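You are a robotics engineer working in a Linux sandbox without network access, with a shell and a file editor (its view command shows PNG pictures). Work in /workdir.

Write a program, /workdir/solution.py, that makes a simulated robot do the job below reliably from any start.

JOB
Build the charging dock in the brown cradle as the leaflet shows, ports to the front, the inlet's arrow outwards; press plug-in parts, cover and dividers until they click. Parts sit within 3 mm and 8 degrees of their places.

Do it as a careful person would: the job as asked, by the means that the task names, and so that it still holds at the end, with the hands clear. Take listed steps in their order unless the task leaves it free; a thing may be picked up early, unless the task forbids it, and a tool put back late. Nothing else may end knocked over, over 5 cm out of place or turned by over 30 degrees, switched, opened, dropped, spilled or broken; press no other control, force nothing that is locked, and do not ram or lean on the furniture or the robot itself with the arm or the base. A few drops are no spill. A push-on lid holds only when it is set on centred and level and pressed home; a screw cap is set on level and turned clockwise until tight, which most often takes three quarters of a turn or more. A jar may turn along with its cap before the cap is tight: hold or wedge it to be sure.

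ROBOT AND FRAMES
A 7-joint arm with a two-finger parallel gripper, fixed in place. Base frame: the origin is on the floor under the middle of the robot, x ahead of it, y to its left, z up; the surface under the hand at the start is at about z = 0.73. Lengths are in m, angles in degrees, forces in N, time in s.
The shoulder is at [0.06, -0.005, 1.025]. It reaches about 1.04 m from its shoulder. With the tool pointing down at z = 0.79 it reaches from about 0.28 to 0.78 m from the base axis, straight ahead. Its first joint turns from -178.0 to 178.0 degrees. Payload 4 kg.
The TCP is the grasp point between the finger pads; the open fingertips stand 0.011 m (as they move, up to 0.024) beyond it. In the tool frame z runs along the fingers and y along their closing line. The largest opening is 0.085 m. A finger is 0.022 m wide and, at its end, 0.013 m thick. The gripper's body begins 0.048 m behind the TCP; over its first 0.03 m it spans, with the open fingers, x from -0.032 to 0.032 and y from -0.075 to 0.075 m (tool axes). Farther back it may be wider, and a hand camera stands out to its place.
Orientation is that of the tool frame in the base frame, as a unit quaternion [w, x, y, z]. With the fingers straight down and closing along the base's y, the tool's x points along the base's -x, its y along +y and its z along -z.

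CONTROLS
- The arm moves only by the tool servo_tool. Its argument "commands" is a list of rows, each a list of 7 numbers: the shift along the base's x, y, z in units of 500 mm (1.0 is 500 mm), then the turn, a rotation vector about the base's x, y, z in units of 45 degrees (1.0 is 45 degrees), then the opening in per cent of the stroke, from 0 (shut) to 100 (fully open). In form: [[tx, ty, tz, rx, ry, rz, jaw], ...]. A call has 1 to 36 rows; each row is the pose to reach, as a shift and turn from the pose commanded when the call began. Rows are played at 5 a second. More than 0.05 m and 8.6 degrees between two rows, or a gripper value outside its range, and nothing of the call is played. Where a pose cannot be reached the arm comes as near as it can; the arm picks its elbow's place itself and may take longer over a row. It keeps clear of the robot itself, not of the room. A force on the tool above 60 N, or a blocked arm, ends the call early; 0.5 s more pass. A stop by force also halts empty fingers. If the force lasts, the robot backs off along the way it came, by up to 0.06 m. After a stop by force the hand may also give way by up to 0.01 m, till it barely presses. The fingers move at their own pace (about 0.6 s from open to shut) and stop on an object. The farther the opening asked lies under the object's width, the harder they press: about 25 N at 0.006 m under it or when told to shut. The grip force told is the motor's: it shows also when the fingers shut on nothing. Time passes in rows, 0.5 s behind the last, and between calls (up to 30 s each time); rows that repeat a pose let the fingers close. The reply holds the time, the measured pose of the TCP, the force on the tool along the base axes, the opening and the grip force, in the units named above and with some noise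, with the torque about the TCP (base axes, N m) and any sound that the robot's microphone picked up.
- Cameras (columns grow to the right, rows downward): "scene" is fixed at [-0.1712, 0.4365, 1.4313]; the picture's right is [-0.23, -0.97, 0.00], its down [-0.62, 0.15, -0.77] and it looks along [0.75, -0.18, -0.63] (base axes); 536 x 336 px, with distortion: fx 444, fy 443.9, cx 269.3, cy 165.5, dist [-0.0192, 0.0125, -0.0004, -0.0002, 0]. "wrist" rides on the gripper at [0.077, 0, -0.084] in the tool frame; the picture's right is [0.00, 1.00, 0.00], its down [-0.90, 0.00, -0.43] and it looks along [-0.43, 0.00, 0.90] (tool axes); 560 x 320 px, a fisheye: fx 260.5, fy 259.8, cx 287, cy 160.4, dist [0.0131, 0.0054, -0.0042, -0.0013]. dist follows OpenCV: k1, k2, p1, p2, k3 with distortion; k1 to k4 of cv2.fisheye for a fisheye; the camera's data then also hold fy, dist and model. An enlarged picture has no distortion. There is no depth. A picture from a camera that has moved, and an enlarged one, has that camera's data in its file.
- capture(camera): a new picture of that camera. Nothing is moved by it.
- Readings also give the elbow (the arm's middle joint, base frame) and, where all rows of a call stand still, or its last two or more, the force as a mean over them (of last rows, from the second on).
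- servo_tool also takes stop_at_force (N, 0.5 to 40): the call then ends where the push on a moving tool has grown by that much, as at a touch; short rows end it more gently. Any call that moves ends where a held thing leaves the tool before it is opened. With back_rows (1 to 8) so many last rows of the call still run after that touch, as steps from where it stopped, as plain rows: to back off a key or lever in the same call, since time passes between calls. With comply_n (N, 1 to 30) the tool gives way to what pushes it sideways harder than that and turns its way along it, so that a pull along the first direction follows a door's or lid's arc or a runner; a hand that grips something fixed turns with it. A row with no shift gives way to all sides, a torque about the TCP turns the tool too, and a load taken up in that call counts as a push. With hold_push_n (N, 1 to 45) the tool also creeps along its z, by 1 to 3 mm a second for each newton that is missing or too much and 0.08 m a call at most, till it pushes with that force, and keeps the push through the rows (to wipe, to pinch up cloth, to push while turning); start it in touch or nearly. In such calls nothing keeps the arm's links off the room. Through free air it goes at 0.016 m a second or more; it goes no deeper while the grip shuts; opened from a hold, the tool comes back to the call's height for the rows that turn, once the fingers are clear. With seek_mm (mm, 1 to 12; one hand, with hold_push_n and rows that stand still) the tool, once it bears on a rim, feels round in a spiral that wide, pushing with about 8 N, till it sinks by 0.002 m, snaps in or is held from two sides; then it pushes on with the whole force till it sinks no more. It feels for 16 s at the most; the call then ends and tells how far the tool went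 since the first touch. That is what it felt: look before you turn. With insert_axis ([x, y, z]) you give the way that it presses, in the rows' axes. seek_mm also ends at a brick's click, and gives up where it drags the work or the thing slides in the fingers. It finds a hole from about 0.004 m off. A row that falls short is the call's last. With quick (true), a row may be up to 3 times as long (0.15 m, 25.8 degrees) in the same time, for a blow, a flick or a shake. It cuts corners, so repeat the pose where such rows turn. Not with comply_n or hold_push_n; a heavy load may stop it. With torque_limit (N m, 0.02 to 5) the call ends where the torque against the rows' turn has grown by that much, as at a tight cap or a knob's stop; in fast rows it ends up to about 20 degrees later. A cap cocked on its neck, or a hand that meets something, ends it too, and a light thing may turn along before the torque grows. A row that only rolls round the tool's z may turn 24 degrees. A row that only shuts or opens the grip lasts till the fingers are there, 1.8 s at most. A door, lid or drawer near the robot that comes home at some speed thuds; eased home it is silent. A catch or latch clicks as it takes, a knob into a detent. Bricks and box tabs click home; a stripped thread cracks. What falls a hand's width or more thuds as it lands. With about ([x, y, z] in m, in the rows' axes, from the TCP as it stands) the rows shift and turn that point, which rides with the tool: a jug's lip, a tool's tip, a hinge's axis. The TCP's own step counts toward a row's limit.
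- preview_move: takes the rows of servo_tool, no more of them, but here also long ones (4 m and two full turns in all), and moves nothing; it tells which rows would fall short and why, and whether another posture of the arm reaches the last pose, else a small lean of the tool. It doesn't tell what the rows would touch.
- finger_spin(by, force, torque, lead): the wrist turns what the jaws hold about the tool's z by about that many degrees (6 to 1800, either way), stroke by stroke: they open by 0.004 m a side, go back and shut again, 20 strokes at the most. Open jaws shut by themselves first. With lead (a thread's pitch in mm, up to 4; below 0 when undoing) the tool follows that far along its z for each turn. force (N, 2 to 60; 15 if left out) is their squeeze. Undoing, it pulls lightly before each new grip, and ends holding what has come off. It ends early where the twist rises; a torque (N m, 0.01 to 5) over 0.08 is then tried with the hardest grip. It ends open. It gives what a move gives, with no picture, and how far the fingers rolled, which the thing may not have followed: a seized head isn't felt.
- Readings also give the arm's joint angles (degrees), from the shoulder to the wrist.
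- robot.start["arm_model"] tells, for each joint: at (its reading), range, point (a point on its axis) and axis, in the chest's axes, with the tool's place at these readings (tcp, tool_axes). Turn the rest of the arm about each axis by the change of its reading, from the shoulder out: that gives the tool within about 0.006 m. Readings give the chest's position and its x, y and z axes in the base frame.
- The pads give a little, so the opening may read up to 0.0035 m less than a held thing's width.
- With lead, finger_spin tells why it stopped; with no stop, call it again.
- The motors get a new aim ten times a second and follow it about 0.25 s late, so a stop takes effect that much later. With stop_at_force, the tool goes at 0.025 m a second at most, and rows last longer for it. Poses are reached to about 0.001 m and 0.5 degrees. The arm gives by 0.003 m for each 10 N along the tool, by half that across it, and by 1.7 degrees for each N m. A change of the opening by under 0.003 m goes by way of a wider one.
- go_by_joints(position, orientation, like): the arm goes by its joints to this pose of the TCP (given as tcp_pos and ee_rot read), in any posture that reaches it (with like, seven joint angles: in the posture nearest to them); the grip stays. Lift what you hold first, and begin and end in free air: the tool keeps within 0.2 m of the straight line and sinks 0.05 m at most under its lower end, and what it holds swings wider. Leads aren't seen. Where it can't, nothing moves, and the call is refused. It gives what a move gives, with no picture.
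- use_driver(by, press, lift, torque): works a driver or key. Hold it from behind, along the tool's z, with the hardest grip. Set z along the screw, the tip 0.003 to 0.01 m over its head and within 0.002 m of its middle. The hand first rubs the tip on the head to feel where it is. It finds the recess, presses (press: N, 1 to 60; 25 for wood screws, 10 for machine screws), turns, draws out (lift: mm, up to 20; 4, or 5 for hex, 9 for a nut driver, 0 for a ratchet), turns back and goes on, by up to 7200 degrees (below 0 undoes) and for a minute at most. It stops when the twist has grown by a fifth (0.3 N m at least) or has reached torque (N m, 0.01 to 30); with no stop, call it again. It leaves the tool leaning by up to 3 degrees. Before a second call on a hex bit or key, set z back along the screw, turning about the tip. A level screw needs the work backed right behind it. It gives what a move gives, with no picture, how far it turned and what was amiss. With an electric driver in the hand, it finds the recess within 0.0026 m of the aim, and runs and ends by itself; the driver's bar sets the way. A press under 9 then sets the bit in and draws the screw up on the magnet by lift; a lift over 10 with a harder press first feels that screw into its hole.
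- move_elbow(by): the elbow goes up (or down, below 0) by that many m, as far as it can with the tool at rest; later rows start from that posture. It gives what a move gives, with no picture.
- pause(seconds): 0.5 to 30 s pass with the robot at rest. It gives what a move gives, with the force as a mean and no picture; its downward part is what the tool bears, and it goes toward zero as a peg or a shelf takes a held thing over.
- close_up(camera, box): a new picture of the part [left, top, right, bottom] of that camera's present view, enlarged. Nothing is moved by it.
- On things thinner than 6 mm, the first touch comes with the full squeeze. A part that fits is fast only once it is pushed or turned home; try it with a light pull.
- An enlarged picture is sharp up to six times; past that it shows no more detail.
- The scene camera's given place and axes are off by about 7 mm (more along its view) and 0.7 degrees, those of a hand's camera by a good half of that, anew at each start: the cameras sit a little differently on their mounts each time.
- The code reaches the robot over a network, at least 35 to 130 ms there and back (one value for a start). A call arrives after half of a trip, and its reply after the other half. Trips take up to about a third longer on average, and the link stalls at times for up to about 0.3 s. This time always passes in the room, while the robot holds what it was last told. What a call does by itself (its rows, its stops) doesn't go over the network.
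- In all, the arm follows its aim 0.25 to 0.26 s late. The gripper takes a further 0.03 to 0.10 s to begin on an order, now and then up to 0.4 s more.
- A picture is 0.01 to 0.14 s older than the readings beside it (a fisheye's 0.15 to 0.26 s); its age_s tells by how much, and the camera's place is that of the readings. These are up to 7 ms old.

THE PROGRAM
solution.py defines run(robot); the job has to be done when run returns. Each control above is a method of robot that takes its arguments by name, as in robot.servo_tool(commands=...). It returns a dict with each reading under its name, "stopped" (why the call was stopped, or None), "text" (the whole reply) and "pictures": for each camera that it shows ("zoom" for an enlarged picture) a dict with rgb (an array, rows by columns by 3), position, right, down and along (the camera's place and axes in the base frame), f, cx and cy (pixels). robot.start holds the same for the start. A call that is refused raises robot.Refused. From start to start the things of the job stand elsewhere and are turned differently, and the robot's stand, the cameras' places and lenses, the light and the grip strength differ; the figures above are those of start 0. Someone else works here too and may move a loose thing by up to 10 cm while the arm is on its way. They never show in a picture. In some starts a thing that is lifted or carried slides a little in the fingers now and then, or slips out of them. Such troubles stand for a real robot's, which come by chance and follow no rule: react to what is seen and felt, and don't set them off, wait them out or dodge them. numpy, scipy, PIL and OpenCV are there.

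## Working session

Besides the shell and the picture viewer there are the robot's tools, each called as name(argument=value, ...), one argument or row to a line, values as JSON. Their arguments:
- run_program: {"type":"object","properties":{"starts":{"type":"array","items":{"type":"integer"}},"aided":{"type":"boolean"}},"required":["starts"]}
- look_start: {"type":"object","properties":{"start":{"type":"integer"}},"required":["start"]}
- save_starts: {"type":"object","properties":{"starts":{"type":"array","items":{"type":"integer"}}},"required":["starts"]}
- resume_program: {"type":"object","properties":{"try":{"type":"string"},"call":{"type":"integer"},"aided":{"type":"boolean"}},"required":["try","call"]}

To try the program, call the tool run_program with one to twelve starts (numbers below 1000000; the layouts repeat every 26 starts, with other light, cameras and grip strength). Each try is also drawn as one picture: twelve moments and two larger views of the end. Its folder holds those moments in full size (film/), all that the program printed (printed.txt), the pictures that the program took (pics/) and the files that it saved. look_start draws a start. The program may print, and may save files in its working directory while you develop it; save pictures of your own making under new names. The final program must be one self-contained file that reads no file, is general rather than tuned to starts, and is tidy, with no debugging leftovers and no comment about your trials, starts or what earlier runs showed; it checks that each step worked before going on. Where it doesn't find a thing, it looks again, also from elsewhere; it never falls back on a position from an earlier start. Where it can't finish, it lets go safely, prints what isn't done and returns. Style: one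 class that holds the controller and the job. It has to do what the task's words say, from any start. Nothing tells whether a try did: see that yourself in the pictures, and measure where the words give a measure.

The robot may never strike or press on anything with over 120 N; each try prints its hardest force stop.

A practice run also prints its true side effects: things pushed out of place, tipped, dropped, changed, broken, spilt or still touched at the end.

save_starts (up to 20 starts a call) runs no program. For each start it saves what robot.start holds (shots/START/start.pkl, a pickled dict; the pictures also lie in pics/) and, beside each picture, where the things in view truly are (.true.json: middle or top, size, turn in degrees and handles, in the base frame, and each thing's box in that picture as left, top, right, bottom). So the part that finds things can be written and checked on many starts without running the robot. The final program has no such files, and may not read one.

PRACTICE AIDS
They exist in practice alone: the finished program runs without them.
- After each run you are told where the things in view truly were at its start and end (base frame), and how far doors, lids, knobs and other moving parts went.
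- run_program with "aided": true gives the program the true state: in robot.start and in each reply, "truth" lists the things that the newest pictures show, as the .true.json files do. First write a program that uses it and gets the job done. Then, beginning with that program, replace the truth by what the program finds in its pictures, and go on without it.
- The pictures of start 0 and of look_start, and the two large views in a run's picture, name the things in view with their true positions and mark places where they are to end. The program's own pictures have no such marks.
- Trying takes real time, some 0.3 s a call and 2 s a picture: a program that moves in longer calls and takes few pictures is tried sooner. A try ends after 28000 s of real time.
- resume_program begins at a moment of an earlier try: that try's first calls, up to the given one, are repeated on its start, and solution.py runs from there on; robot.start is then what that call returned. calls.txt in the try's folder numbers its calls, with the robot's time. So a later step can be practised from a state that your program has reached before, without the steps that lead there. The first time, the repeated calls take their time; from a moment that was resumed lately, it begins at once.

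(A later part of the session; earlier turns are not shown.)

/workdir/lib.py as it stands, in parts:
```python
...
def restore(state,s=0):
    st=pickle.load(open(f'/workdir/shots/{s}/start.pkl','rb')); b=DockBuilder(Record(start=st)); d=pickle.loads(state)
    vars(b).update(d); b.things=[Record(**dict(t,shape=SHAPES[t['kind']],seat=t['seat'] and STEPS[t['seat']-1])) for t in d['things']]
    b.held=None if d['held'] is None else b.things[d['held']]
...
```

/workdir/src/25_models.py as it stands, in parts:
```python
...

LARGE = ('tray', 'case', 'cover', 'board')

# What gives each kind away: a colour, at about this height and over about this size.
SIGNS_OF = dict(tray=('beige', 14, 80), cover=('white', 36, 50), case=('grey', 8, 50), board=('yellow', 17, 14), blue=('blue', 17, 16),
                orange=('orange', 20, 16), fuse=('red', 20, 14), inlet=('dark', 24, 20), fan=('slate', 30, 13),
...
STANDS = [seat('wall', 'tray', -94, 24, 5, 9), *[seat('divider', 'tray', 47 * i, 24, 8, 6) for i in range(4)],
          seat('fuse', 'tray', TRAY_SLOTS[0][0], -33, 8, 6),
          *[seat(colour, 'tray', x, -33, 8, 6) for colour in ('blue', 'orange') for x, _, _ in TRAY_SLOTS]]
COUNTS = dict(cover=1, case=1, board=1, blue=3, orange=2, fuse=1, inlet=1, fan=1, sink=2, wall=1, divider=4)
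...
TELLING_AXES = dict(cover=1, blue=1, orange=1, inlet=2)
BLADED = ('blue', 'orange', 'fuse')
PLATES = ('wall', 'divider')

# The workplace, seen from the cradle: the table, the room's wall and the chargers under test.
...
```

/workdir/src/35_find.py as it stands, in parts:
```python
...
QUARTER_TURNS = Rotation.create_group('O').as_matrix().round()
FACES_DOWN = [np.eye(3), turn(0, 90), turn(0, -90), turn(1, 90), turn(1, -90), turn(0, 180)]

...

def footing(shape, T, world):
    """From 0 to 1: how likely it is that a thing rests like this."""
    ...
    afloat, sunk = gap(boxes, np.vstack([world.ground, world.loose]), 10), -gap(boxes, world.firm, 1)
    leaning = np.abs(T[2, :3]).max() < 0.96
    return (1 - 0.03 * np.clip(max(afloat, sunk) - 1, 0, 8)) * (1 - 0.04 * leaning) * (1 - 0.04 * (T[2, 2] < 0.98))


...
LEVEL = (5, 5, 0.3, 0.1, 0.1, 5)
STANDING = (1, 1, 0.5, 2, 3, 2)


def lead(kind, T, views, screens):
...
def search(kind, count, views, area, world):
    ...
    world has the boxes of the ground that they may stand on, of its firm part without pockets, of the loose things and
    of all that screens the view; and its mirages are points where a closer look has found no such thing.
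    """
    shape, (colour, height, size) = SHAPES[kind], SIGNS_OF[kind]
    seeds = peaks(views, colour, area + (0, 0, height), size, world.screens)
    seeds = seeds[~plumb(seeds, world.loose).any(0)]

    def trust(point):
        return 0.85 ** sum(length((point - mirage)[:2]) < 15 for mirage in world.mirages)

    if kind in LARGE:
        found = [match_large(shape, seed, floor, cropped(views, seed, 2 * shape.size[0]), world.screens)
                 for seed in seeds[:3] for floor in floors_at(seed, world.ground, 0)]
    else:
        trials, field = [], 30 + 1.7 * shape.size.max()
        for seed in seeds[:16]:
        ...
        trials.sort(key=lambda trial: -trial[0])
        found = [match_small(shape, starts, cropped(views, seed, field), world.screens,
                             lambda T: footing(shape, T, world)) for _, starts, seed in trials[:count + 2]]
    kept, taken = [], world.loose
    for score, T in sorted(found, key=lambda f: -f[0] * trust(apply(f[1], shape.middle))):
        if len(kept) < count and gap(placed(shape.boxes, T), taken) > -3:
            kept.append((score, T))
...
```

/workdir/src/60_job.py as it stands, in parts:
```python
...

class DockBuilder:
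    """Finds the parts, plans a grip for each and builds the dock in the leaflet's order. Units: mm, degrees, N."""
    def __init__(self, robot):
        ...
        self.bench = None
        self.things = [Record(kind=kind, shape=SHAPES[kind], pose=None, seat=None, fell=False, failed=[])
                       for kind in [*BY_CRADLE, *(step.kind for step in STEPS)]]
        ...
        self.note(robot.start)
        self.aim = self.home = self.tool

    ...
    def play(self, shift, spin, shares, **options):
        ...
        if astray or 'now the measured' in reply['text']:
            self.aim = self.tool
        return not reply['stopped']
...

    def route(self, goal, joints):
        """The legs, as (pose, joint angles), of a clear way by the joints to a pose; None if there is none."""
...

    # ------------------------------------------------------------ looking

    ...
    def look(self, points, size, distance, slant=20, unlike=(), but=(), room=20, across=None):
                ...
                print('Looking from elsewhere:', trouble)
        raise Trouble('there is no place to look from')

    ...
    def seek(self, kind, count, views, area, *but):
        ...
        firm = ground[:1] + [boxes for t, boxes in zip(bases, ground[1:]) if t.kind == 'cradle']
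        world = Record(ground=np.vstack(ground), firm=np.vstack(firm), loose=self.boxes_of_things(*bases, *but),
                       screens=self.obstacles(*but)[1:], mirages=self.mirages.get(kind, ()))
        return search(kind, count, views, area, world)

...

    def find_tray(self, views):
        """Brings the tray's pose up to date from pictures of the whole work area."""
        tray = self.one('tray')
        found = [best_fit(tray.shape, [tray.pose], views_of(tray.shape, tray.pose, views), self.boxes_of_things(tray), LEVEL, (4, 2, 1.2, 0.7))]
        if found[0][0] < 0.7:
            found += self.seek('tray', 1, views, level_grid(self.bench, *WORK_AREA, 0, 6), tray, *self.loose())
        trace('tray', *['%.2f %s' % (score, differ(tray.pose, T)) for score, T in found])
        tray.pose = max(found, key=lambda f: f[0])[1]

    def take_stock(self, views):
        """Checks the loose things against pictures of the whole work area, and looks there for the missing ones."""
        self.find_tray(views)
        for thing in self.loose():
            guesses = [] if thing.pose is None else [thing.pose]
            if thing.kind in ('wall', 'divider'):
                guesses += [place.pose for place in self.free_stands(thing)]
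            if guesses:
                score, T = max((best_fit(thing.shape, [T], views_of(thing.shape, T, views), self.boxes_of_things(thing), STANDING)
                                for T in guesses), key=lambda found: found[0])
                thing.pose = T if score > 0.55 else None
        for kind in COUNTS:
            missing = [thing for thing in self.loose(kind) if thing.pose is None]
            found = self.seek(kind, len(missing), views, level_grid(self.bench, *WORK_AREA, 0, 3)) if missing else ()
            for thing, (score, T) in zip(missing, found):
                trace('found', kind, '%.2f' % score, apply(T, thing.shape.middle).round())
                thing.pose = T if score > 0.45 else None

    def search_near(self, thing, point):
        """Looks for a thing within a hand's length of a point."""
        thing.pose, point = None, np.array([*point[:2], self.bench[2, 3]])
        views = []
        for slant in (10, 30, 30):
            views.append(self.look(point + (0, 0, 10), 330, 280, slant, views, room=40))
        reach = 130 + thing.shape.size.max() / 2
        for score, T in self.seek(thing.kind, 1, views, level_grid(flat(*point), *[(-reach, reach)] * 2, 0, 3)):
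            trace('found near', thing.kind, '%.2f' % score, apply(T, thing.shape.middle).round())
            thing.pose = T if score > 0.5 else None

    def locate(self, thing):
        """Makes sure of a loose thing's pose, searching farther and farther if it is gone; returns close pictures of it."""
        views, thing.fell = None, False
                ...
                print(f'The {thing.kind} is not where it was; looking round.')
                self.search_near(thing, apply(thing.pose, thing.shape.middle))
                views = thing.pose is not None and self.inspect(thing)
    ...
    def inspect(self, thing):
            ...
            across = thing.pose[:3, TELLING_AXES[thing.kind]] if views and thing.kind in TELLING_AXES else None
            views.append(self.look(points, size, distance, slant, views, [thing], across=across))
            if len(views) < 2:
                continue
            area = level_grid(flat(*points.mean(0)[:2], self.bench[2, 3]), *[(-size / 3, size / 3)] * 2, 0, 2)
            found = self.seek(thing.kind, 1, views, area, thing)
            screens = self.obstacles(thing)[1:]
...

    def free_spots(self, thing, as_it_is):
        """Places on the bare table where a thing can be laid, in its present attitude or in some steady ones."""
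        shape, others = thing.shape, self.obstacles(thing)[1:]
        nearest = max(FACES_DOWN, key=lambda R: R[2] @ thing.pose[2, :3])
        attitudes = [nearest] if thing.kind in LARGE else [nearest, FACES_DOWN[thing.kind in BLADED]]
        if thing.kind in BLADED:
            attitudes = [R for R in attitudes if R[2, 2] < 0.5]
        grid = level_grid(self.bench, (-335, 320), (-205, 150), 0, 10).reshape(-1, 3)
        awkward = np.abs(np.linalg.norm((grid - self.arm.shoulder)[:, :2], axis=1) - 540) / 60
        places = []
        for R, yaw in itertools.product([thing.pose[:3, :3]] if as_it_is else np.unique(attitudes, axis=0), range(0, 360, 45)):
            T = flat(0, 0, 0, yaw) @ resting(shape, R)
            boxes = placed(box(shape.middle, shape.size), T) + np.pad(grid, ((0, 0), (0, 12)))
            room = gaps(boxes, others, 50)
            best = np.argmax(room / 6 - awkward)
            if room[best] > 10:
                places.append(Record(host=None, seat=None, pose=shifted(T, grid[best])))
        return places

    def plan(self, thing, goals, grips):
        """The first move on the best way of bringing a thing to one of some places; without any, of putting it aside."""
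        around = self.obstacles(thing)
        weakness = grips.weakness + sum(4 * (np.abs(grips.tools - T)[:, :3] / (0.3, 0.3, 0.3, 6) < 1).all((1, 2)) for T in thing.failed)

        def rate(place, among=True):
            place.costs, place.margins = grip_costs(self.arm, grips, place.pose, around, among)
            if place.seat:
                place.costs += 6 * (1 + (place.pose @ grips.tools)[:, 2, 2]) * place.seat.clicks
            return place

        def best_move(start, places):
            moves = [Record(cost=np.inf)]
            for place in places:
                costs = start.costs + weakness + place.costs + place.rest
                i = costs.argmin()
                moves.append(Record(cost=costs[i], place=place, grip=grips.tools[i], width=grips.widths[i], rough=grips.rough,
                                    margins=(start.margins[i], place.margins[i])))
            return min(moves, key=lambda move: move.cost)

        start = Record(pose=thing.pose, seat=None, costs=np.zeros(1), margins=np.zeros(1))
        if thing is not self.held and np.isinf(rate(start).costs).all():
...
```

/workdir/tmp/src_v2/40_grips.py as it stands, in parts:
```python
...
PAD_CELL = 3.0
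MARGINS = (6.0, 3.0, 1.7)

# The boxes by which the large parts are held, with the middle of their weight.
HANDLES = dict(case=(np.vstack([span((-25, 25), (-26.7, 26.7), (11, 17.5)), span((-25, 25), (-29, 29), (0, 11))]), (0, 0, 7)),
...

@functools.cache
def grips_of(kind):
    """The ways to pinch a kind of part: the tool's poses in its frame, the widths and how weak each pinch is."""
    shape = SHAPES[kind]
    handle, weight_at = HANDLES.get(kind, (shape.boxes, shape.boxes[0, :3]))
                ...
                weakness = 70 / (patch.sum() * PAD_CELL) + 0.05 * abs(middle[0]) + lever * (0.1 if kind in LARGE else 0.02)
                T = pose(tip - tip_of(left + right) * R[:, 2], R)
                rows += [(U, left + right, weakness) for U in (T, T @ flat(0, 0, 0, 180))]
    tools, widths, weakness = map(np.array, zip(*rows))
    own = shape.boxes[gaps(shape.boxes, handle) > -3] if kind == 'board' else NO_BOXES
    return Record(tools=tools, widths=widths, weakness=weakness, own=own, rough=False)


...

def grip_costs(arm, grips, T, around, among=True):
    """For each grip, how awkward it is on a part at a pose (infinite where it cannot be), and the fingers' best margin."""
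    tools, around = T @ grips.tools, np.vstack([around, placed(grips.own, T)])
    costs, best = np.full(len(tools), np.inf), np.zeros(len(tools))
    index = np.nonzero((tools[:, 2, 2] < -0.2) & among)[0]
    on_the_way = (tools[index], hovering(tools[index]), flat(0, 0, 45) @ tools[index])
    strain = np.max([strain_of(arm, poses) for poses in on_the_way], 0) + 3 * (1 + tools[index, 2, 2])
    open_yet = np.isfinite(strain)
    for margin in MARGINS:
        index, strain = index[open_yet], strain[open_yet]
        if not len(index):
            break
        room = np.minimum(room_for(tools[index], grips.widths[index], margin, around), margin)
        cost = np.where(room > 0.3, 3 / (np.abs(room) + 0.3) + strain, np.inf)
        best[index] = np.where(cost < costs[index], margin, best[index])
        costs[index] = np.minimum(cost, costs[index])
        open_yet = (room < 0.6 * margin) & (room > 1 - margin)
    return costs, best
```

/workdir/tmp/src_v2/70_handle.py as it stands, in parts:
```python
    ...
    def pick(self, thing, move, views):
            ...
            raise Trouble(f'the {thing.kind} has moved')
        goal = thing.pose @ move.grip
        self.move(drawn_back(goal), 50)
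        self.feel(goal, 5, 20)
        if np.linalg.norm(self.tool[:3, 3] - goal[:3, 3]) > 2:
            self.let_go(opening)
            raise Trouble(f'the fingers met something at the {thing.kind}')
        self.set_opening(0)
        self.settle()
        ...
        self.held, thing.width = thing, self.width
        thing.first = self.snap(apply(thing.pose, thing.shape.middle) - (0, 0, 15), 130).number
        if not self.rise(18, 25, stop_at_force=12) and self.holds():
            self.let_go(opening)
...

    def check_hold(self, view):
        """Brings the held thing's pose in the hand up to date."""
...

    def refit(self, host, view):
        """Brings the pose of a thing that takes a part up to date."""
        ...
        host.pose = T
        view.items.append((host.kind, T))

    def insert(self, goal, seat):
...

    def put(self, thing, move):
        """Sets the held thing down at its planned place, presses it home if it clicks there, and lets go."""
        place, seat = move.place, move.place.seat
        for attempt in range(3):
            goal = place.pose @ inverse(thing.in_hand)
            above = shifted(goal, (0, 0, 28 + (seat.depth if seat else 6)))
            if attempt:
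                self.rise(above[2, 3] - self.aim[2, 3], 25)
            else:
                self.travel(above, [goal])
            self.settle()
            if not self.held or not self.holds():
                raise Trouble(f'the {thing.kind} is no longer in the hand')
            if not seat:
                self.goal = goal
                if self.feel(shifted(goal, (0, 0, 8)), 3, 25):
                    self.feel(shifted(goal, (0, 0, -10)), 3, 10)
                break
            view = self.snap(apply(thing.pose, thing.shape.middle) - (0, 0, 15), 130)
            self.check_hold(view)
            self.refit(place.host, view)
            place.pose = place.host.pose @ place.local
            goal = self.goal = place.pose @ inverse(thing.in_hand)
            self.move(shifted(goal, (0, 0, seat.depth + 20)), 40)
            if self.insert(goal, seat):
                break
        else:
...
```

```bash
cd /workdir; cp -r src tmp/src_v3; cat > e1.py <<'EOF'
from ed import *
f='src/40_grips.py'
sub(f,'''@functools.cache
def grips_of(kind):
    """The ways to pinch a kind of part: the tool's poses in its frame, the widths and how weak each pinch is."""
''','''def grip_set(rows, own=NO_BOXES, rough=False):
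    """Grips from rows of (the tool's pose in the part's frame, width, weakness); own are the part's boxes to keep off."""
    tools, widths, weakness = map(np.array, zip(*rows))
    return Record(tools=tools, widths=widths, weakness=weakness, own=own, rough=rough)


def grazing_grips(shape):
    """Ways to pinch a flat-lying plate by its side edges, with a corner of each fingertip just over the floor."""
    thickness, width, tall = shape.size
    for side, pitch, height in itertools.product(SIDES, (0, 30, 45, 60), (25, 30, 37)):
        R = turn(2, 90 - 90 * side) @ turn(1, 90 + pitch)
        corner = np.array([side * (thickness / 2 - 0.7), 0, height])
        if height < tall - 3:
            yield pose(corner + 11 * R[:, 0] - tip_of(width) * R[:, 2], R), width, GRAZING + abs(height - tall / 2) / 20


@functools.cache
def grips_of(kind):
    """The ways to pinch a kind of part between two of its faces."""
''')
sub(f,'''                T = pose(tip - tip_of(left + right) * R[:, 2], R)
                rows += [(U, left + right, weakness) for U in (T, T @ flat(0, 0, 0, 180))]
    tools, widths, weakness = map(np.array, zip(*rows))
    own = shape.boxes[gaps(shape.boxes, handle) > -3] if kind == 'board' else NO_BOXES
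    return Record(tools=tools, widths=widths, weakness=weakness, own=own, rough=False)
''','''                rows.append((pose(tip - tip_of(left + right) * R[:, 2], R), left + right, weakness))
    if kind in PLATES:
        rows += grazing_grips(shape)
    rows += [(T @ flat(0, 0, 0, 180), width, weakness) for T, width, weakness in rows]
    return grip_set(rows, shape.boxes[gaps(shape.boxes, handle) > -3] if kind == 'board' else NO_BOXES)
''')
sub(f,'''    tools, widths, weakness = map(np.array, zip(*rows))
    return Record(tools=tools, widths=widths, weakness=weakness, own=NO_BOXES, rough=True)
''','''    return grip_set(rows, rough=True)
''')
sub(f,"MARGINS = (6.0, 3.0, 1.7)\n","MARGINS = (6.0, 3.0, 1.7)\nGRAZING = 3.0\n")
between(f,'def grip_costs(',None,'''def grip_costs(arm, grips, T, around, among=True):
    """For each grip on a part at a pose: its cost (infinite where it cannot be), the fingers' margin and the arm's posture."""
    tools, around = T @ grips.tools, np.vstack([around, placed(grips.own, T)])
    costs, best, joints = np.full(len(tools), np.inf), np.zeros(len(tools)), np.zeros((len(tools), 7))
    index = np.nonzero((tools[:, 2, 2] < -0.2) & among)[0]
    q, strain = postures(arm, tools[index])
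    joints[index] = q[np.arange(len(index)), strain.argmin(1)]
    on_the_way = [strain_of(arm, poses) for poses in (hovering(tools[index]), flat(0, 0, 45) @ tools[index])]
    strain = np.max([strain.min(1), *on_the_way], 0) + 3 * (1 + tools[index, 2, 2])
    open_yet = np.isfinite(strain)
    for margin in MARGINS:
        index, strain = index[open_yet], strain[open_yet]
        if not len(index):
            break
        room = np.minimum(room_for(tools[index], grips.widths[index], margin, around), margin)
        cost = np.where(room > 0.3, 3 / (np.abs(room) + 0.3) + strain, np.inf)
        best[index] = np.where(cost < costs[index], margin, best[index])
        costs[index] = np.minimum(cost, costs[index])
        open_yet = (room < 0.6 * margin) & (room > 1 - margin)
    return costs, best, joints


def rake_starts(shape, T, way):
    """Poses of the shut hand just behind a small thing, from which it can rake the thing along a level way."""
    hull, tip = apply(T, shape.hull), tip_of(0)
    low, high = hull[:, 2].min(), hull[:, 2].max()
    fingers = np.array([(x, y * (8 if back < 5 else 13.5), tip - back) for x in (-11, 11) for y in SIDES for back in range(0, 37, 2)])
    across, tools = np.cross((0, 0, 1), way), []
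    for heading, pitch, roll in itertools.product(range(0, 360, 15), (0, 20, 32, 44, 56), (-90, -45, 0, 45, 90)):
        R = pointing(heading, pitch) @ turn(2, roll)
        points = fingers @ R.T
        z = low + min(3, (high - low) / 3) - points[:, 2].min()
        points = points[points[:, 2] + z < high + 1]
        behind = (hull @ way).min() - (points @ way).max() - 4
        beside = apply(T, shape.middle) @ across - (points @ across).mean()
        tools.append(pose(behind * way + beside * across + (0, 0, z), R))
    return np.array(tools)
''')

f='src/60_job.py'
between(f,'    def route(self','    # ------------------------------------------------------------ looking','''    def path(self, first, second, count):
        """So many stops, each a pose with its joint angles, on the way by the joints from one stop to another."""
        errors = [T[:3, 3] - tool_at(self.arm, q)[:3, 3] for T, q in (first, second)]
        return [(shifted(tool_at(self.arm, q), error), q)
                for error, q in zip(np.linspace(*errors, count), np.linspace(first[1], second[1], count))]

    def overhang(self, T):
        """How far a pose lies outside the part of the table where a falling part could be picked up again."""
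        point, (low, high) = apply(inverse(self.bench), T[:3, 3])[:2], np.transpose(WORK_AREA)
        return max((low + 45 - point).max(), (point - high + 45).max(), 0)

    def route(self, goal, joints, over_table):
        """The stops of a clear way by the joints to a pose; None if there is none."""
        load, around = self.load(), self.obstacles()
        leeway = max(self.overhang(self.tool), self.overhang(goal)) + 10 if over_table else np.inf

        def clear(first, second):
            sweep = np.abs(second[1] - first[1]).max()
            for T, _ in self.path(first, second, int(sweep / 3) + 4)[1:]:
                away = min(length(T[:3, 3] - end[:3, 3]) + 2 * angle_between(T, end) for end in (self.tool, goal))
                if self.overhang(T) > leeway or gap(placed(load, T), around, 45) < min(12 + sweep / 4, 40, away / 4):
                    return False
            return True

        def legs(first, second):
            stops = self.path(first, second, 13)
            points = np.array([T[:3, 3] for T, _ in stops])
            swing = length(points - np.linspace(points[0], points[-1], 13)).max()
            if swing < 150 and points[:, 2].min() > points[[0, -1], 2].min() - 25:
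                return [second]
            return legs(first, stops[6]) + legs(stops[6], second)

        def stop(q):
            q = np.clip(q, self.arm.limits[:, 0] + 4, self.arm.limits[:, 1] - 4)
            return tool_at(self.arm, q), q

        ends, E, ways = (self.joints, joints), np.eye(7), [[]]
        for by, joint in itertools.product((6, 12, 20, 30), (3, 5)):
            lifted = [q + by * (E[joint] * np.sign(q[joint]) - E[1]) for q in np.linspace(*ends, 11)]
            ways += [[stop(lifted[i]) for i in chosen] for chosen in ((5,), (1,), (9,), (0, 10))]
        for shoulder, elbow in ((40, 60), (30, 70), (30, 90), (15, 100), (0, 110)):
            ways.append([stop(np.array([q[0], shoulder, 0, elbow, *q[4:]])) for q in ends])
        for way in ways:
            pairs = list(itertools.pairwise([(self.tool, self.joints), *way, (goal, joints)]))
            if all(clear(*pair) for pair in pairs):
                return [leg for pair in pairs for leg in legs(*pair)]
        return None

    def swing(self, goal, joints):
        """Goes by the joints to a pose, or by rows along that way where this is refused; returns whether it got there."""
        x, y, z, w = Rotation.from_matrix(goal[:3, :3]).as_quat().tolist()
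        try:
            self.note(self.robot.go_by_joints(position=(goal[:3, 3] / 1000).tolist(), orientation=[w, x, y, z], like=joints.tolist()))
            self.aim = self.tool if self.reply['stopped'] else pose(goal[:3, 3], self.tool[:3, :3])
        except self.robot.Refused:
            trace('refused', self.joints, joints.round(), goal[:3, 3].round())
            stops = self.path((self.tool, self.joints), (goal, joints), int(np.abs(joints - self.joints).max() / 25) + 2)
            for T in [T for T, _ in stops[1:-1]] + [goal]:
                if not self.move(T, 120) or length(T[:3, 3] - self.tool[:3, 3]) > 10:
                    break
        if self.reply['stopped']:
            stopped = self.reply['stopped']
            self.rise(15)
            raise Trouble('the arm was stopped on its way: ' + stopped)
        return length(goal[:3, 3] - self.tool[:3, 3]) < 5 and angle_between(goal, self.tool) < 3

    def travel(self, goal, then=()):
        """Goes to a pose through free air, in a posture that also suits the poses that follow it."""
        q, strain = postures(self.arm, [goal, *then], 0)
        jumps = np.abs(np.diff(q, axis=0)).max(2).sum(0) if len(then) else 0
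        cost = strain.max(0) + np.abs(q[0] - self.joints).max(1) / 150 + jumps / 60
        cost = np.where(np.isfinite(cost), cost, 100 + strain[0])
        choices = [q[0, i] for i in np.argsort(cost)[:4] if np.isfinite(cost[i])]
        for attempt in range(self.held is None, 3):
            higher = shifted(self.aim, (0, 0, 60))
            if attempt == 2 and choices and higher[2, 3] < TABLE_HEIGHT + 300 and np.isfinite(strain_of(self.arm, higher)):
                self.feel(higher, 10, 60)
            for joints in choices:
                legs = self.route(goal, joints, over_table=attempt == 0)
                if legs and all(self.swing(*leg) for leg in legs):
                    return
        raise Trouble('there is no clear way for the arm')

''')
sub(f,"self.aim = self.home = self.tool","self.aim = self.tool")
EOF
python3 e1.py; cat >> t36.py <<'EOF'
EOF
grep -n "Trouble\|===" runs/023_start10/trace.txt | tail -22 | cut -c1-150; tail -30 runs/023_start10/trace.txt | cut -c1-160 | head -12
```

```text
324:2308 !! Trouble: the arm was stopped on its way: the held thing left the tool; the commanded pose is now the measured one
325:2308 === step 10 blue call 1131 real 3613
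349:2471 === step 11 blue call 1215 real 3986
354:2526 !! Trouble: there is no clear way for the arm
355:2526 === step 11 blue call 1235 real 4117
356:2555 !! Trouble: there is no clear way for the arm
357:2555 === step 11 blue call 1237 real 4195
358:2590 !! Trouble: there is no clear way for the arm
359:2590 === step 11 blue call 1239 real 4276
360:2624 !! Trouble: there is no clear way for the arm
361:2624 === step 11 blue call 1241 real 4368
363:2666 !! Trouble: there is no clear way for the arm
364:2666 === step 11 blue call 1243 real 4459
365:2680 !! Trouble: there is no clear way for the arm
366:2680 === step 11 blue call 1244 real 4505
367:2707 !! Trouble: there is no clear way for the arm
368:2707 === step 11 blue call 1245 real 4595
369:2738 !! Trouble: there is no clear way for the arm
370:2738 === step 11 blue call 1246 real 4664
371:2769 !! Trouble: there is no clear way for the arm
372:2800 !! Trouble: there is no clear way for the arm
373:2832 !! Trouble: there is no clear way for the arm
2463   #1209 servo stop10 at [ 0.7  0.4 -0.4] F 9 w 13.9  snap 
2466 put blue (0.3 0.7 -0.4 | -0.1 -0.1 -0.2)
2471 after blue (0.3 -0.1 0.0 | -0.0 0.0 -1.3) 0.74 0.82 lead -0.00 view 222
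2471 === step 11 blue call 1215 real 3986
2480 inspect blue 0.91 lead 0.24
2480 plan blue > tray  cost 14.3 w 18.0 margins [3. 6.] tilts 60 30
2502 hover blue verdict 0.92 change (0.5 -0.3 0.2 | -0.3 -0.1 -0.5) view 225
2508 gripped blue width 18.0 for 18.0 off (0.4 -0.2 0.1 | -0.2 0.0 -0.0)
2526 !! Trouble: there is no clear way for the arm
2526 === step 11 blue call 1235 real 4117
2555 !! Trouble: there is no clear way for the arm
2555 === step 11 blue call 1237 real 4195
```

```bash
cd /workdir; cat > e2.py <<'EOF'
from ed import *
f='src/35_find.py'
sub(f,'''    leaning = np.abs(T[2, :3]).max() < 0.96
    return (1 - 0.03 * np.clip(max(afloat, sunk) - 1, 0, 8)) * (1 - 0.04 * leaning) * (1 - 0.04 * (T[2, 2] < 0.98))
''','''    leaning, on_edge = np.abs(T[2, :3]).max() < 0.96, shape.size[0] < 6 and abs(T[2, 0]) < 0.4
    return (1 - 0.03 * np.clip(max(afloat, sunk) - 1, 0, 8)) * (1 - 0.04 * leaning - 0.04 * (T[2, 2] < 0.98) - 0.15 * on_edge)
''')
sub(f,'''STANDING = (1, 1, 0.5, 2, 3, 2)
''','''STANDING = (1, 1, 0.5, 2, 3, 2)
LEANING = (2, 2, 0.5, 4, 4, 3)
''')
sub(f,'''    of all that screens the view; and its mirages are points where a closer look has found no such thing.
''','''    of all that screens the view; for each of its slots, the poses in which such a thing may stand there; and its
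    mirages are points where a closer look has found no such thing.
''')
sub(f,'''    seeds = seeds[~plumb(seeds, world.loose).any(0)]
''','''    seeds = seeds[~plumb(seeds, world.loose).any(0)]
    found = [best_fit(shape, poses, views_of(shape, poses[0], views), world.screens, LEANING, (3, 2, 1.2, 0.7))
             for poses in world.slots if length((area - poses[0][:3, 3])[..., :2]).min() < 5]
''')
sub(f,'''        found = [match_large(shape, seed, floor, cropped(views, seed, 2 * shape.size[0]), world.screens)
                 for seed in seeds[:3] for floor in floors_at(seed, world.ground, 0)]
    else:
''','''        found += [match_large(shape, seed, floor, cropped(views, seed, 2 * shape.size[0]), world.screens)
                  for seed in seeds[:3] for floor in floors_at(seed, world.ground, 0)]
    elif sum(score > 0.62 for score, _ in found) < count:
''')
sub(f,'''        found = [match_small(shape, starts, cropped(views, seed, field), world.screens,
                             lambda T: footing(shape, T, world)) for _, starts, seed in trials[:count + 2]]
''','''        found += [match_small(shape, starts, cropped(views, seed, field), world.screens,
                              lambda T: footing(shape, T, world)) for _, starts, seed in trials[:count + 2]]
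''')
sub(f,"taken) > -3:","taken) > -min(3, shape.size.min() / 4):")

f='src/60_job.py'
sub(f,"pose=None, seat=None, fell=False, failed=[])","pose=None, seat=None, fell=False, laid=False, failed=[])")
sub(f,'''        world = Record(ground=np.vstack(ground), firm=np.vstack(firm), loose=self.boxes_of_things(*bases, *but),
                       screens=self.obstacles(*but)[1:], mirages=self.mirages.get(kind, ()))
''','''        seats = [s for s in STANDS + STEPS if s.host == 'tray' or self.one(s.host).seat] if kind in PLATES else []
        slots = [[place.pose @ pose(R=turn(1, lean)) for lean in (0, -7, 7, -14, 14)] for place in self.places_for(seats, kind, False)
                 if gap(placed(SHAPES[kind].boxes, place.pose), self.boxes_of_things(*self.all_of(*LARGE, 'cradle'), *but)) > 0]
        world = Record(ground=np.vstack(ground), firm=np.vstack(firm), loose=self.boxes_of_things(*bases, *but), slots=slots,
                       screens=self.obstacles(*but)[1:], mirages=self.mirages.get(kind, ()))
''')
between(f,'    def find_tray(','    def locate(','''    def find_tray(self, views):
        """Brings the tray's pose up to date, if these pictures show it."""
        tray = self.one('tray')
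        near, screens = views_of(tray.shape, tray.pose, views), self.boxes_of_things(tray)
        found = [best_fit(tray.shape, [tray.pose], near, screens, LEVEL, (4, 2, 1.2, 0.7))]
        if found[0][0] < 0.7:
            found += self.seek('tray', 1, views, level_grid(self.bench, *WORK_AREA, 0, 6), tray, *self.loose())
        trace('tray', *['%.2f %s' % (score, differ(tray.pose, T)) for score, T in found])
        score, T = max(found, key=lambda f: f[0])
        tray.pose = T if score > 0.5 else tray.pose

    def take_stock(self, views):
        """Checks the loose things against pictures of the whole work area, and looks there for the missing ones."""
        self.find_tray(views)
        for thing in self.loose():
            if thing.pose is not None:
                near, screens = views_of(thing.shape, thing.pose, views), self.boxes_of_things(thing)
                score, T = best_fit(thing.shape, [thing.pose], near, screens, STANDING)
                thing.pose = T if score > 0.55 else None
        for kind in COUNTS:
            missing = [thing for thing in self.loose(kind) if thing.pose is None]
            found = self.seek(kind, len(missing), views, level_grid(self.bench, *WORK_AREA, 0, 3)) if missing else ()
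            for thing, (score, T) in zip(missing, found):
                trace('found', kind, '%.2f' % score, apply(T, thing.shape.middle).round())
                thing.pose = T if score > 0.45 else None

    def search_near(self, thing):
        """Looks for a thing within a hand's length of where it was."""
        x, y, _ = apply(inverse(self.bench) @ thing.pose, thing.shape.middle)
        point = apply(self.bench, (*np.clip((x, y), *np.transpose(WORK_AREA) + [[60], [-60]]), 0))
        thing.pose, thing.laid, views = None, False, []
        for slant in (10, 30, 30):
            views.append(self.look(point + (0, 0, 10), 330, 280, slant, views, room=40))
        tray = self.one('tray')
        if plumb(point[None], placed(tray.shape.boxes, tray.pose)).any():
            self.find_tray(views)
        reach = 130 + thing.shape.size.max() / 2
        for score, T in self.seek(thing.kind, 1, views, level_grid(flat(*point), *[(-reach, reach)] * 2, 0, 3)):
            trace('found near', thing.kind, '%.2f' % score, apply(T, thing.shape.middle).round())
            thing.pose = T if score > 0.5 else None

''')
sub(f,"self.search_near(thing, apply(thing.pose, thing.shape.middle))","self.search_near(thing)")
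sub(f,'''            views.append(self.look(points, size, distance, slant, views, [thing], across=across))
''','''            try:
                views.append(self.look(points, size, distance, slant, views, [thing], across=across))
            except OutOfSight:
                break
''')
sub(f,"raise Trouble('there is no place to look from')","raise OutOfSight('there is no place to look from')")
sub(f,'''class DockBuilder:''','''class OutOfSight(Trouble):
    """The hand's camera cannot be brought to see a place."""


class DockBuilder:''')
between(f,'    def free_spots(',None,'''    def free_spots(self, thing, as_it_is):
        """Batch after batch of places on the bare table where a thing can be laid, as it is or else on a steady face."""
        shape, others = thing.shape, self.obstacles(thing)[1:]
        steady = FACES_DOWN[3:5] if thing.kind in PLATES else FACES_DOWN[thing.kind in BLADED:]
        nearest = max(steady, key=lambda R: R[2] @ thing.pose[2, :3])
        attitudes = np.unique([nearest] + steady[:thing.kind not in LARGE + PLATES], axis=0)
        grid = level_grid(self.bench, (-335, 320), (-205, 150), 0, 10).reshape(-1, 3)
        for radius, first_yaw in ((540, 0), (660, 22), (600, 11), (450, 34)):
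            awkward, places = np.abs(length((grid - self.arm.shoulder)[:, :2]) - radius) / 60, []
            fresh = np.ones(len(grid), bool)
            for R, yaw in itertools.product([thing.pose[:3, :3]] if as_it_is else attitudes, range(first_yaw, 360, 45)):
                T = flat(0, 0, 0, yaw) @ resting(shape, R)
                room = gaps(placed(box(shape.middle, shape.size), T) + np.pad(grid, ((0, 0), (0, 12))), others, 50)
                best = np.argmax(room / 6 - awkward)
                if room[best] > 10:
                    places.append(Record(host=None, seat=None, pose=shifted(T, grid[best])))
                    fresh &= length(grid - grid[best]) > 60
            grid = grid[fresh] if fresh.any() else grid
            yield places

    def plan(self, thing, goals, grips):
        """The first move on the best way of bringing a thing to one of some places; without any, of putting it aside."""
        around = self.obstacles(thing)
        weakness = grips.weakness + sum(4 * (np.abs(grips.tools - T)[:, :3] / (0.3, 0.3, 0.3, 6) < 1).all((1, 2)) for T in thing.failed)

        def rate(place, among=True):
            place.costs, place.margins, place.joints = grip_costs(self.arm, grips, place.pose, around, among)
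            if place.seat and place.seat.clicks:
                place.costs += 6 * (1 + (place.pose @ grips.tools)[:, 2, 2])
            return place

        def best_move(start, places):
            moves = [Record(cost=np.inf)]
            for place in places:
                costs = start.costs + weakness + np.abs(place.joints - start.joints).max(1) / 150 + place.costs + place.rest
                i = costs.argmin()
                moves.append(Record(cost=costs[i], place=place, grip=grips.tools[i], width=grips.widths[i], rough=grips.rough,
                                    margins=(start.margins[i], place.margins[i])))
            return min(moves, key=lambda move: move.cost)

        start = Record(pose=thing.pose, seat=None, costs=np.zeros(1), margins=np.zeros(1), joints=self.joints)
        if thing is not self.held and np.isinf(rate(start).costs).all():
            return None
        for goal in goals:
            rate(goal).rest = 4 * REGRIP * (grips.weakness >= GRAZING) * (thing.kind in PLATES)
        places, move = list(goals), best_move(start, goals)
        batches = itertools.chain([[] if grips.rough else self.free_stands(thing)], self.free_spots(thing, grips.rough))
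        for enough in (2, 3.7, 6, 8, 12):
            if move.cost < enough * REGRIP:
                break
            onward = list(places)
            for place in next(batches):
                rate(place, True if goals else np.isfinite(start.costs))
                lying = place.host is None and abs(place.pose[2, 2]) < 0.9
                place.rest = REGRIP + (best_move(place, onward).cost if goals else REGRIP * lying)
                places.append(place)
            move = best_move(start, places)
        return move if np.isfinite(move.cost) else None

    def plan_raking(self, thing):
        """The hand's first and last pose for raking a small thing to where it has more room and is nearer to the arm."""
        around, strokes = self.obstacles(thing), []
        for heading in range(0, 360, 20):
            way = turn(2, heading)[:, 0]
            stops = [shifted(thing.pose, distance * way + (0, 0, 2)) for distance in range(0, 101, 10)]
            rooms = np.array([gap(placed(thing.shape.boxes, T), around[1:], 40) for T in stops])
            merits = rooms / 6 - np.array([abs(length((T[:3, 3] - self.arm.shoulder)[:2]) - 540) / 40 + self.overhang(T) / 10 for T in stops])
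            merits[np.minimum.accumulate(rooms) < min(rooms[0], 2) - 0.5] = -np.inf
            distance = 10 * merits.argmax()
            if distance < 20:
                continue
            tools = rake_starts(thing.shape, thing.pose, way)
            shifts = [flat(0, 0, 45)] + [pose(share * distance * way) for share in (0, 0.3, 0.6, 1)]
            costs = np.max([strain_of(self.arm, shift @ tools) for shift in shifts], 0) + 3 * (1 + tools[:, 2, 2])
            costs += 3 * np.abs(np.cross(tools[:, :3, :2].swapaxes(1, 2), way)[..., 2]).min(1) - merits.max()
            for i in np.argsort(costs)[:min(60, np.isfinite(costs).sum())]:
                room = room_for(np.array(shifts) @ tools[i], np.zeros(len(shifts)), 0, around).min()
                if room > 0.5:
                    strokes.append((costs[i] + 3 / (room + 0.3), tools[i], shifts[-1] @ tools[i]))
        return min(strokes, key=lambda stroke: stroke[0])[1:] if strokes else None
''')
sub('src/20_shapes.py',"""          seat('fuse', 'tray', TRAY_SLOTS[0][0], -33, 8, 6),
""","""          seat('fuse', 'tray', TRAY_SLOTS[0][0], -33, 8, 6), *[seat(kind, 'tray', -94, 24, 8, 6, yaw=90) for kind in BLADED],
""")
sub('src/20_shapes.py',"BLADED = ('blue', 'orange', 'fuse')\nPLATES = ('wall', 'divider')\n","")
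sub('src/20_shapes.py',"LARGE = ('tray', 'case', 'cover', 'board')\n","LARGE = ('tray', 'case', 'cover', 'board')\nBLADED = ('blue', 'orange', 'fuse')\nPLATES = ('wall', 'divider')\n")
EOF
grep -n "def seat" -A3 src/*.py; grep -n "^STANDS" src/*.py;  grep -n "^BLADED" src/*.py
```

```text
src/25_models.py:111:def seat(kind, host, x, y, z, depth, clicks=False):
src/25_models.py-112-    """A place for a part in its host's frame; the part slides in over this depth."""
src/25_models.py-113-    return Record(kind=kind, host=host, pose=flat(x, y, z), depth=depth, clicks=clicks)
src/25_models.py-114-
src/25_models.py:121:STANDS = [seat('wall', 'tray', -94, 24, 5, 9), *[seat('divider', 'tray', 47 * i, 24, 8, 6) for i in range(4)],
src/25_models.py:127:BLADED = ('blue', 'orange', 'fuse')
```

```bash
cd /workdir; sed -i "s#'src/20_shapes.py'#'src/25_models.py'#g" e2.py; cat >> e2.py <<'EOF'
sub('src/25_models.py',"clicks=False):","clicks=False, yaw=0):")
sub('src/25_models.py',"pose=flat(x, y, z), depth","pose=flat(x, y, z, yaw), depth")
sub('src/35_find.py',"FACES_DOWN = [np.eye(3), turn(0, 90), turn(0, -90),","FACES_DOWN = [np.eye(3), turn(0, -90), turn(0, 90),")
sub('src/35_find.py','''def footing(''','''def lies_flat(kind, T):
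    return kind in PLATES and abs(T[2, 0]) > 0.997


def footing(''')
f='src/70_handle.py'
sub(f,'''        goal = thing.pose @ move.grip
        self.move(drawn_back(goal), 50)
        self.feel(goal, 5, 20)
        if np.linalg.norm(self.tool[:3, 3] - goal[:3, 3]) > 2:
            self.let_go(opening)
            raise Trouble(f'the fingers met something at the {thing.kind}')
''','''        goal, grazing = thing.pose @ move.grip, lies_flat(thing.kind, thing.pose)
        self.move(drawn_back(goal), 50)
        self.feel(shifted(goal, (0, 0, grazing)), 5, 20)
        if length(self.tool[:3, 3] - goal[:3, 3]) > 2 + grazing:
            self.let_go(opening)
            raise Trouble(f'the fingers met something at the {thing.kind}')
        if grazing:
            if not self.feel(shifted(goal, (0, 0, -6)), 2.5, 8):
                goal[2, 3] = self.tool[2, 3] + 0.4 - goal[2, 2] * (tip_of(move.width) - tip_of(opening))
            self.move(goal, 20)
''')
sub(f,'''        thing.first = self.snap(apply(thing.pose, thing.shape.middle) - (0, 0, 15), 130).number
''','')
between(f,'    def check_hold(','    def refit(','')
sub(f,'''        view.items.append((host.kind, T))
''','''        view.items = [(host.kind, T), (self.held.kind, self.held.pose)]  #dev
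        trace('slide', true_slide(self.held.kind, self.held.pose, view.tool), 'view', view.number)
''')
sub(f,'''    def put(self, thing, move):''','''    def stand(self, goal, seat):
        """Tries the held thing in a slot of the tray, lightly since the tray slides; returns whether it has gone in."""
        along = unit(np.cross(goal[:3, 1], (0, 0, 1)))
        offsets = sorted(itertools.product(np.arange(-6, 7) * 0.7, (0, -0.8, 0.8)), key=lambda o: abs(o[0]) + 3 * abs(o[1]))
        heights = {}

        def lower(offset):
            over = shifted(goal, offset[0] * along + offset[1] * np.cross(along, (0, 0, 1)))
            if heights:
                self.rise(seat.depth + 2.5, 30)
                self.move(shifted(over, (0, 0, self.aim[2, 3] - over[2, 3])), 30)
            elif not self.feel(shifted(over, (0, 0, seat.depth + 4)), 3, 25):
                return self.tool[2, 3] - goal[2, 3]
            self.feel(shifted(over, (0, 0, -10)), 3, 10)
            return self.tool[2, 3] - goal[2, 3]

        for offset in offsets[:23]:
            heights[offset] = lower(offset)
            best = min(heights, key=heights.get)
            if not self.holds():
                break
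            if heights[best] < max(seat.depth - 1.5, max(heights.values()) - 0.6 * seat.depth):
                return best is offset or lower(best) < heights[best] + 1.5
        return False

    def put(self, thing, move):''')
between(f,'    def put(self, thing, move):','    def is_seated(','''    def put(self, thing, move):
        """Sets the held thing down at its planned place, presses it home if it clicks there, and lets go."""
        place, seat = move.place, move.place.seat
        for attempt in range(3):
            goal = place.pose @ inverse(thing.in_hand)
            above = shifted(goal, (0, 0, 28 + (seat.depth if seat else 6)))
            if attempt:
                self.rise(above[2, 3] - self.aim[2, 3], 25)
            else:
                self.travel(above, [goal])
            self.settle()
            if not self.held or not self.holds():
                raise Trouble(f'the {thing.kind} is no longer in the hand')
            if not seat:
                self.goal = goal  #dev
                if self.feel(shifted(goal, (0, 0, 8)), 3, 25):
                    self.feel(shifted(goal, (0, 0, -10)), 3, 10)
                break
            self.refit(place.host, self.snap(apply(thing.pose, thing.shape.middle) - (0, 0, 15), 130))
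            place.pose = place.host.pose @ place.local
            goal = place.pose @ inverse(thing.in_hand)
            self.goal = goal  #dev
            self.move(shifted(goal, (0, 0, self.aim[2, 3] - goal[2, 3])), 40)
            if (self.stand if seat.host == 'tray' else self.insert)(goal, seat):
                break
        else:
            self.rise(40, 25)
            raise Trouble(f'the {thing.kind} would not go into the {seat.host}')
        self.goal = None  #dev
        trace('put', thing.kind, differ(place.pose, self.tool @ thing.in_hand))
        self.let_go(max(thing.width, move.width) + 2 * move.margins[1])
        thing.pose, thing.laid = place.pose, not seat

''')
sub(f,"            views[-1].items = [(thing.kind, T)]\n","            views[-1].items = [(thing.kind, T)]  #dev\n")
between(f,'            grip = Record(tools=inverse','            if move is None:','''            grip = [(inverse(thing.in_hand), thing.width, 0)]
            move = self.plan(thing, [], grip_set(grip)) or self.plan(thing, [], grip_set(grip, rough=True))
''')
between(f,'    def next_move(','    def bring(','''    def next_move(self, thing, goals):
        """A move towards the goals, or else one that brings the thing out to where it can be gripped well."""
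        if lies_flat(thing.kind, thing.pose):
            thing.pose = bedded(thing.shape, thing.pose, self.obstacles(thing))
        move = self.plan(thing, goals, grips_of(thing.kind))
        if (move is None or move.cost > 7 * REGRIP) and thing.kind not in LARGE and not thing.laid:
            move = self.plan(thing, [], grabs_of(thing.shape, thing.pose)) or move
        return move

    def rake(self, thing, start, end):
        """Pushes a thing over the table with the shut fingers."""
        trace('rake', thing.kind, start[:3, 3].round(), end[:3, 3].round(), start[:3, 2])
        self.set_opening(0)
        self.travel(shifted(start, (0, 0, 45)), [start, end])
        if self.feel(start, 4, 25):
            self.feel(end, 8, 25)
            thing.pose = shifted(thing.pose, (self.tool[:3, 3] - start[:3, 3]) * (1, 1, 0))
            self.move(shifted(self.aim, 6 * unit(start[:3, 3] - end[:3, 3])), 25)
        self.rise(45)
        self.set_opening(STROKE / 2)
        thing.laid = False

    def make_room(self, thing):
        """Puts aside a close neighbour of a thing that cannot be gripped, or else rakes the thing out."""
        boxes = placed(thing.shape.boxes, thing.pose)
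        others = [(gap(boxes, placed(t.shape.boxes, t.pose), 80), t) for t in self.loose() if t is not thing and t.pose is not None]
        stroke = thing.kind not in LARGE and self.plan_raking(thing)
        for distance, other in sorted(others, key=lambda found: found[0])[:3]:
            if distance < (25 if stroke else 80):
                views = self.locate(other)
                move = self.next_move(other, [])
                if move:
                    return self.shift(other, move, views)
        if not stroke:
            raise Trouble(f'there is no way to grip the {thing.kind}')
        return self.rake(thing, *stroke)

''')
sub(f,"        thing.failed.append(move.grip)\n","        thing.failed.append(move.grip)\n        thing.laid = False\n")
between(f,'    def retire(','    def build(','''    def release(self):
        """Lowers the held thing where it is till it bears on something, and lets go."""
        self.feel(shifted(self.aim, (0, 0, self.bench[2, 3] - self.aim[2, 3])), 3, 25)
        self.let_go(self.width + 12)

    def retire(self):
        """Lets go and takes the hand away from the work."""
        if not self.persist(self.put_aside, tries=2) and self.held:
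            self.release()
        self.travel(min((outlook(apply(self.bench, (0, -40, 0)), heading, 15, 340, 0) for heading in range(0, 360, 30)),
                        key=lambda T: strain_of(self.arm, T)[0] + angle_between(T, self.tool) / 90))

''')
sub('src/35_find.py','''def footing(''','''def bedded(shape, T, boxes):
    """The nearest pose in which a face is level and rests on the boxes under it, if these are close."""
    T = levelled(shape, T)
    drop = apply(T, shape.hull)[:, 2].min() - floors_at(apply(T, shape.middle), boxes, 0)[0]
    return shifted(T, (0, 0, -drop)) if abs(drop) < 2 else T


def footing(''')
EOF
python3 e2.py; cat > strip.py <<'EOF'
"""Builds the tidy solution.py from src."""
import glob,re,ast
text=''.join(open(f).read() for f in sorted(glob.glob('/workdir/src/*.py')))
lines=text.split('\n'); drop=set()
for node in ast.walk(ast.parse(text)):
    if isinstance(node,ast.Expr) and isinstance(node.value,ast.Call) and getattr(node.value.func,'id','')=='trace':
        drop|=set(range(node.lineno-1,node.end_lineno))
out='\n'.join(l for i,l in enumerate(lines) if i not in drop and not l.endswith('#dev'))
open('/workdir/solution.py','w').write(out); ast.parse(out); print(len(out.split('\n')),'lines; longest',max(map(len,out.split('\n'))))
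EOF
python3 strip.py; python3 -m pyflakes solution.py 2>&1 | head; sed -i 's/b.things=\[Record(\*\*dict(t,/b.things=[Record(**dict({"laid":False,**t},/' lib.py; python3 t39.py
```

```text
1885 lines; longest 160
python3.13: No module named pyflakes
start11 201 2 3s | 0.85 [  23. -106.   16.] t89
start11 203 3 7s | 0.84 [ -61. -106.   35.] t0 | 0.82 [-108. -106.   35.] t1 | 0.82 [  23. -106.   16.] t90
start11 206 12 11s | 0.85 [ -61. -106.   35.] t0 | 0.82 [  23. -106.   16.] t90 | 0.79 [-108. -107.   35.] t1
start13 186 2 2s | 0.74 [ -32. -147.   16.] t91
start13 188 2 5s | 0.82 [  -3. -113.   34.] t13 | 0.80 [ -32. -147.   15.] t89 | 0.77 [  38. -114.   35.] t1 | 0.69 [-103. -110.   34.] t0
start13 212 3 5s | 0.78 [  -4. -112.   34.] t16 | 0.76 [ -32. -146.   17.] t91 | 0.72 [  38. -114.   35.] t0
start13 138 2 0s | 0.82 [-104. -108.   35.] t0
start13 140 3 1s | 0.85 [-104. -108.   35.] t0 | 0.82 [ -57. -110.   35.] t1 | 0.78 [  37. -111.   35.] t0 | 0.75 [ -10. -111.   35.] t0
start13 143 12 3s | 0.85 [ -57. -109.   35.] t1 | 0.83 [  37. -112.   35.] t1 | 0.82 [ -10. -111.   34.] t1 | 0.66 [-104. -108.   35.] t1
start4 191 2 0s | 0.86 [ -68. -101.   35.] t14
start4 194 3 1s | 0.81 [ -16. -101.   35.] t0 | 0.78 [ -68. -102.   35.] t16
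start4 197 12 2s | 0.89 [ -69. -101.   34.] t14 | 0.77 [ -16. -101.   35.] t0
```

```bash
cd /workdir; cat > t40.py <<'EOF'
from lib import *
def chain(b,th,label):
    step=[x for x in STEPS if x.kind==th.kind and not any(t.seat is x for t in b.things)][0]; Bi=inverse(b.bench); out=[]
    th.failed=[]
    for k in range(5):
        t0=time.time(); m=b.next_move(th,b.places_for([step],th.kind,th.kind in EITHER_WAY))
        if m is None:
            s=b.plan_raking(th); out.append('None; rake %s'%(s and (apply(Bi,s[0][:3,3]).round(),apply(Bi,s[1][:3,3]).round(),s[0][:3,2].round(2)),))
            if s: th.pose=shifted(th.pose,s[1][:3,3]-s[0][:3,3]); th.laid=False; continue
            break
        out.append('%s%s c%.1f w%.0f t%.0f/%.0f m%s %.0fs'%('rough '*m.rough,m.place.seat and m.place.seat.host,m.cost,m.width,*(180-tilt_of(T@m.grip) for T in (th.pose,m.place.pose)),np.array(m.margins),time.time()-t0))
        th.pose=m.place.pose; th.laid=m.place.seat is None
        if m.place.seat is step: break
    print(label,' > '.join(out),flush=True)
def state(run,n):
    s=int(run.split('start')[1]); l=load_log(run).views.L[n]; return restore(l['state'],s),l
if __name__=='__main__':
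  for run,n,kind in (('023_start7',76,'fuse'),('023_start10',94,'blue')):
    b,l=state(run,n)
    th=min([t for t in b.loose(kind) if t.pose is not None],key=lambda t:np.linalg.norm(apply(t.pose,t.shape.middle)-l['point']))
    chain(b,th,run+kind)
  rng=np.random.default_rng(0)
  for run,n,kind in (('023_start11',200,'divider'),('023_start9',30,'wall'),('023_start7',30,'wall'),('023_start4',190,'divider')):
    for k in range(4):
        b,l=state(run,n); th=b.loose(kind)[0]; b.held=None
        while True:
            x,y=rng.uniform(-300,250),rng.uniform(-200,40); z=14*(abs(x+110)<145 and abs(y+125)<30)
            th.pose=b.bench@flat(x,y,z,rng.uniform(0,360))@resting(th.shape,FACES_DOWN[3+k%2])
            if gap(placed(th.shape.boxes,shifted(th.pose,(0,0,1))),b.obstacles(th))>0.5: break
        chain(b,th,'%s %s %.0f %.0f %.0f:'%(run[4:],kind,x,y,z))
EOF
python3 t40.py
```

```text
023_start7fuse None c23.1 w19 t1/0 m[6. 6.] 11s > tray c15.7 w22 t45/45 m[3. 6.] 5s > board c1.9 w11 t0/0 m[6. 6.] 2s
023_start10blue None c21.9 w18 t0/0 m[6. 6.] 32s > tray c15.1 w18 t45/45 m[6. 6.] 9s > board c4.0 w14 t0/0 m[6.  1.7] 2s
start11 divider -291 -5 0: cover c15.6 w46 t15/75 m[6. 6.] 5s
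start11 divider 214 -4 0: cover c14.4 w46 t15/75 m[6. 6.] 4s
start11 divider 172 -192 0: cover c15.9 w46 t15/75 m[6. 6.] 6s
start11 divider -203 7 0: cover c16.2 w46 t15/75 m[6. 6.] 6s
start9 wall -135 -99 14: rough None c17.7 w47 t0/0 m[6. 6.] 25s > None c48.3 w46 t0/0 m[6. 6.] 17s > None c33.6 w46 t30/30 m[6. 6.] 13s > tray c16.9 w46 t60/30 m[6. 6.] 5s > case c1.6 w3 t0/0 m[6. 6.] 3s
start9 wall 239 -35 0: rough None c18.7 w36 t0/0 m[6. 6.] 5s > None c48.7 w46 t0/0 m[6.  1.7] 18s > None c33.6 w46 t30/30 m[6. 6.] 13s > tray c16.9 w46 t60/30 m[6. 6.] 5s > case c1.6 w3 t0/0 m[6. 6.] 3s
start9 wall -77 -152 14: rough None c22.6 w52 t0/0 m[1.7 1.7] 6s > None c48.2 w46 t0/0 m[6. 6.] 17s > None c33.6 w46 t30/30 m[6. 6.] 12s > tray c16.9 w46 t60/30 m[6. 6.] 4s > case c1.6 w3 t0/0 m[6. 6.] 3s
start9 wall 222 -90 0: rough None c17.4 w46 t0/0 m[6. 6.] 20s > None c49.0 w46 t0/0 m[6.  1.7] 18s > None c33.6 w46 t30/30 m[6. 6.] 13s > tray c16.9 w46 t60/30 m[6. 6.] 4s > case c1.6 w3 t0/0 m[6. 6.] 3s
start7 wall 210 32 0: None; rake (array([175.,  42.,  27.]), array([222.,  25.,  27.]), array([ 0.14,  0.51, -0.85])) > None; rake (array([235.,  48.,  27.]), array([255.,  14.,  27.]), array([ 0.46,  0.26, -0.85])) > None; rake (array([298., -18.,  28.]), array([278., -18.,  28.]), array([ 0.37,  0.37, -0.85])) > None; rake None
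start7 wall 175 35 0: None; rake (array([146.,  43.,  27.]), array([240.,   9.,  27.]), array([ 0.14,  0.51, -0.85])) > None; rake (array([285.,  29.,  25.]), array([275.,  12.,  25.]), array([ 0.26,  0.46, -0.85])) > None; rake None
start7 wall -218 33 0: None c32.9 w46 t30/30 m[3. 6.] 10s > tray c16.9 w46 t60/30 m[6. 6.] 3s > case c1.7 w3 t0/0 m[6. 6.] 2s
start7 wall 141 22 0: None; rake (array([138.,  49.,  28.]), array([152., -30.,  28.]), array([ 0.17,  0.3 , -0.94])) > rough None c18.7 w46 t0/0 m[6. 6.] 15s > None c32.9 w46 t30/30 m[6. 6.] 10s > tray c16.9 w46 t60/30 m[6. 6.] 3s > case c1.7 w3 t0/0 m[6. 6.] 2s
start4 divider -278 -24 0: tray c16.3 w46 t45/45 m[6. 6.] 7s > cover c1.6 w5 t0/0 m[6. 6.] 3s
start4 divider -284 -27 0: tray c17.7 w46 t30/60 m[6. 6.] 6s > cover c1.6 w5 t0/0 m[6. 6.] 3s
start4 divider 117 -77 0: tray c16.1 w46 t45/45 m[6. 6.] 6s > cover c1.6 w5 t0/0 m[6. 6.] 3s
start4 divider -264 2 0: tray c16.2 w46 t45/45 m[1.7 6. ] 6s > cover c1.6 w5 t0/0 m[6. 6.] 3s
```

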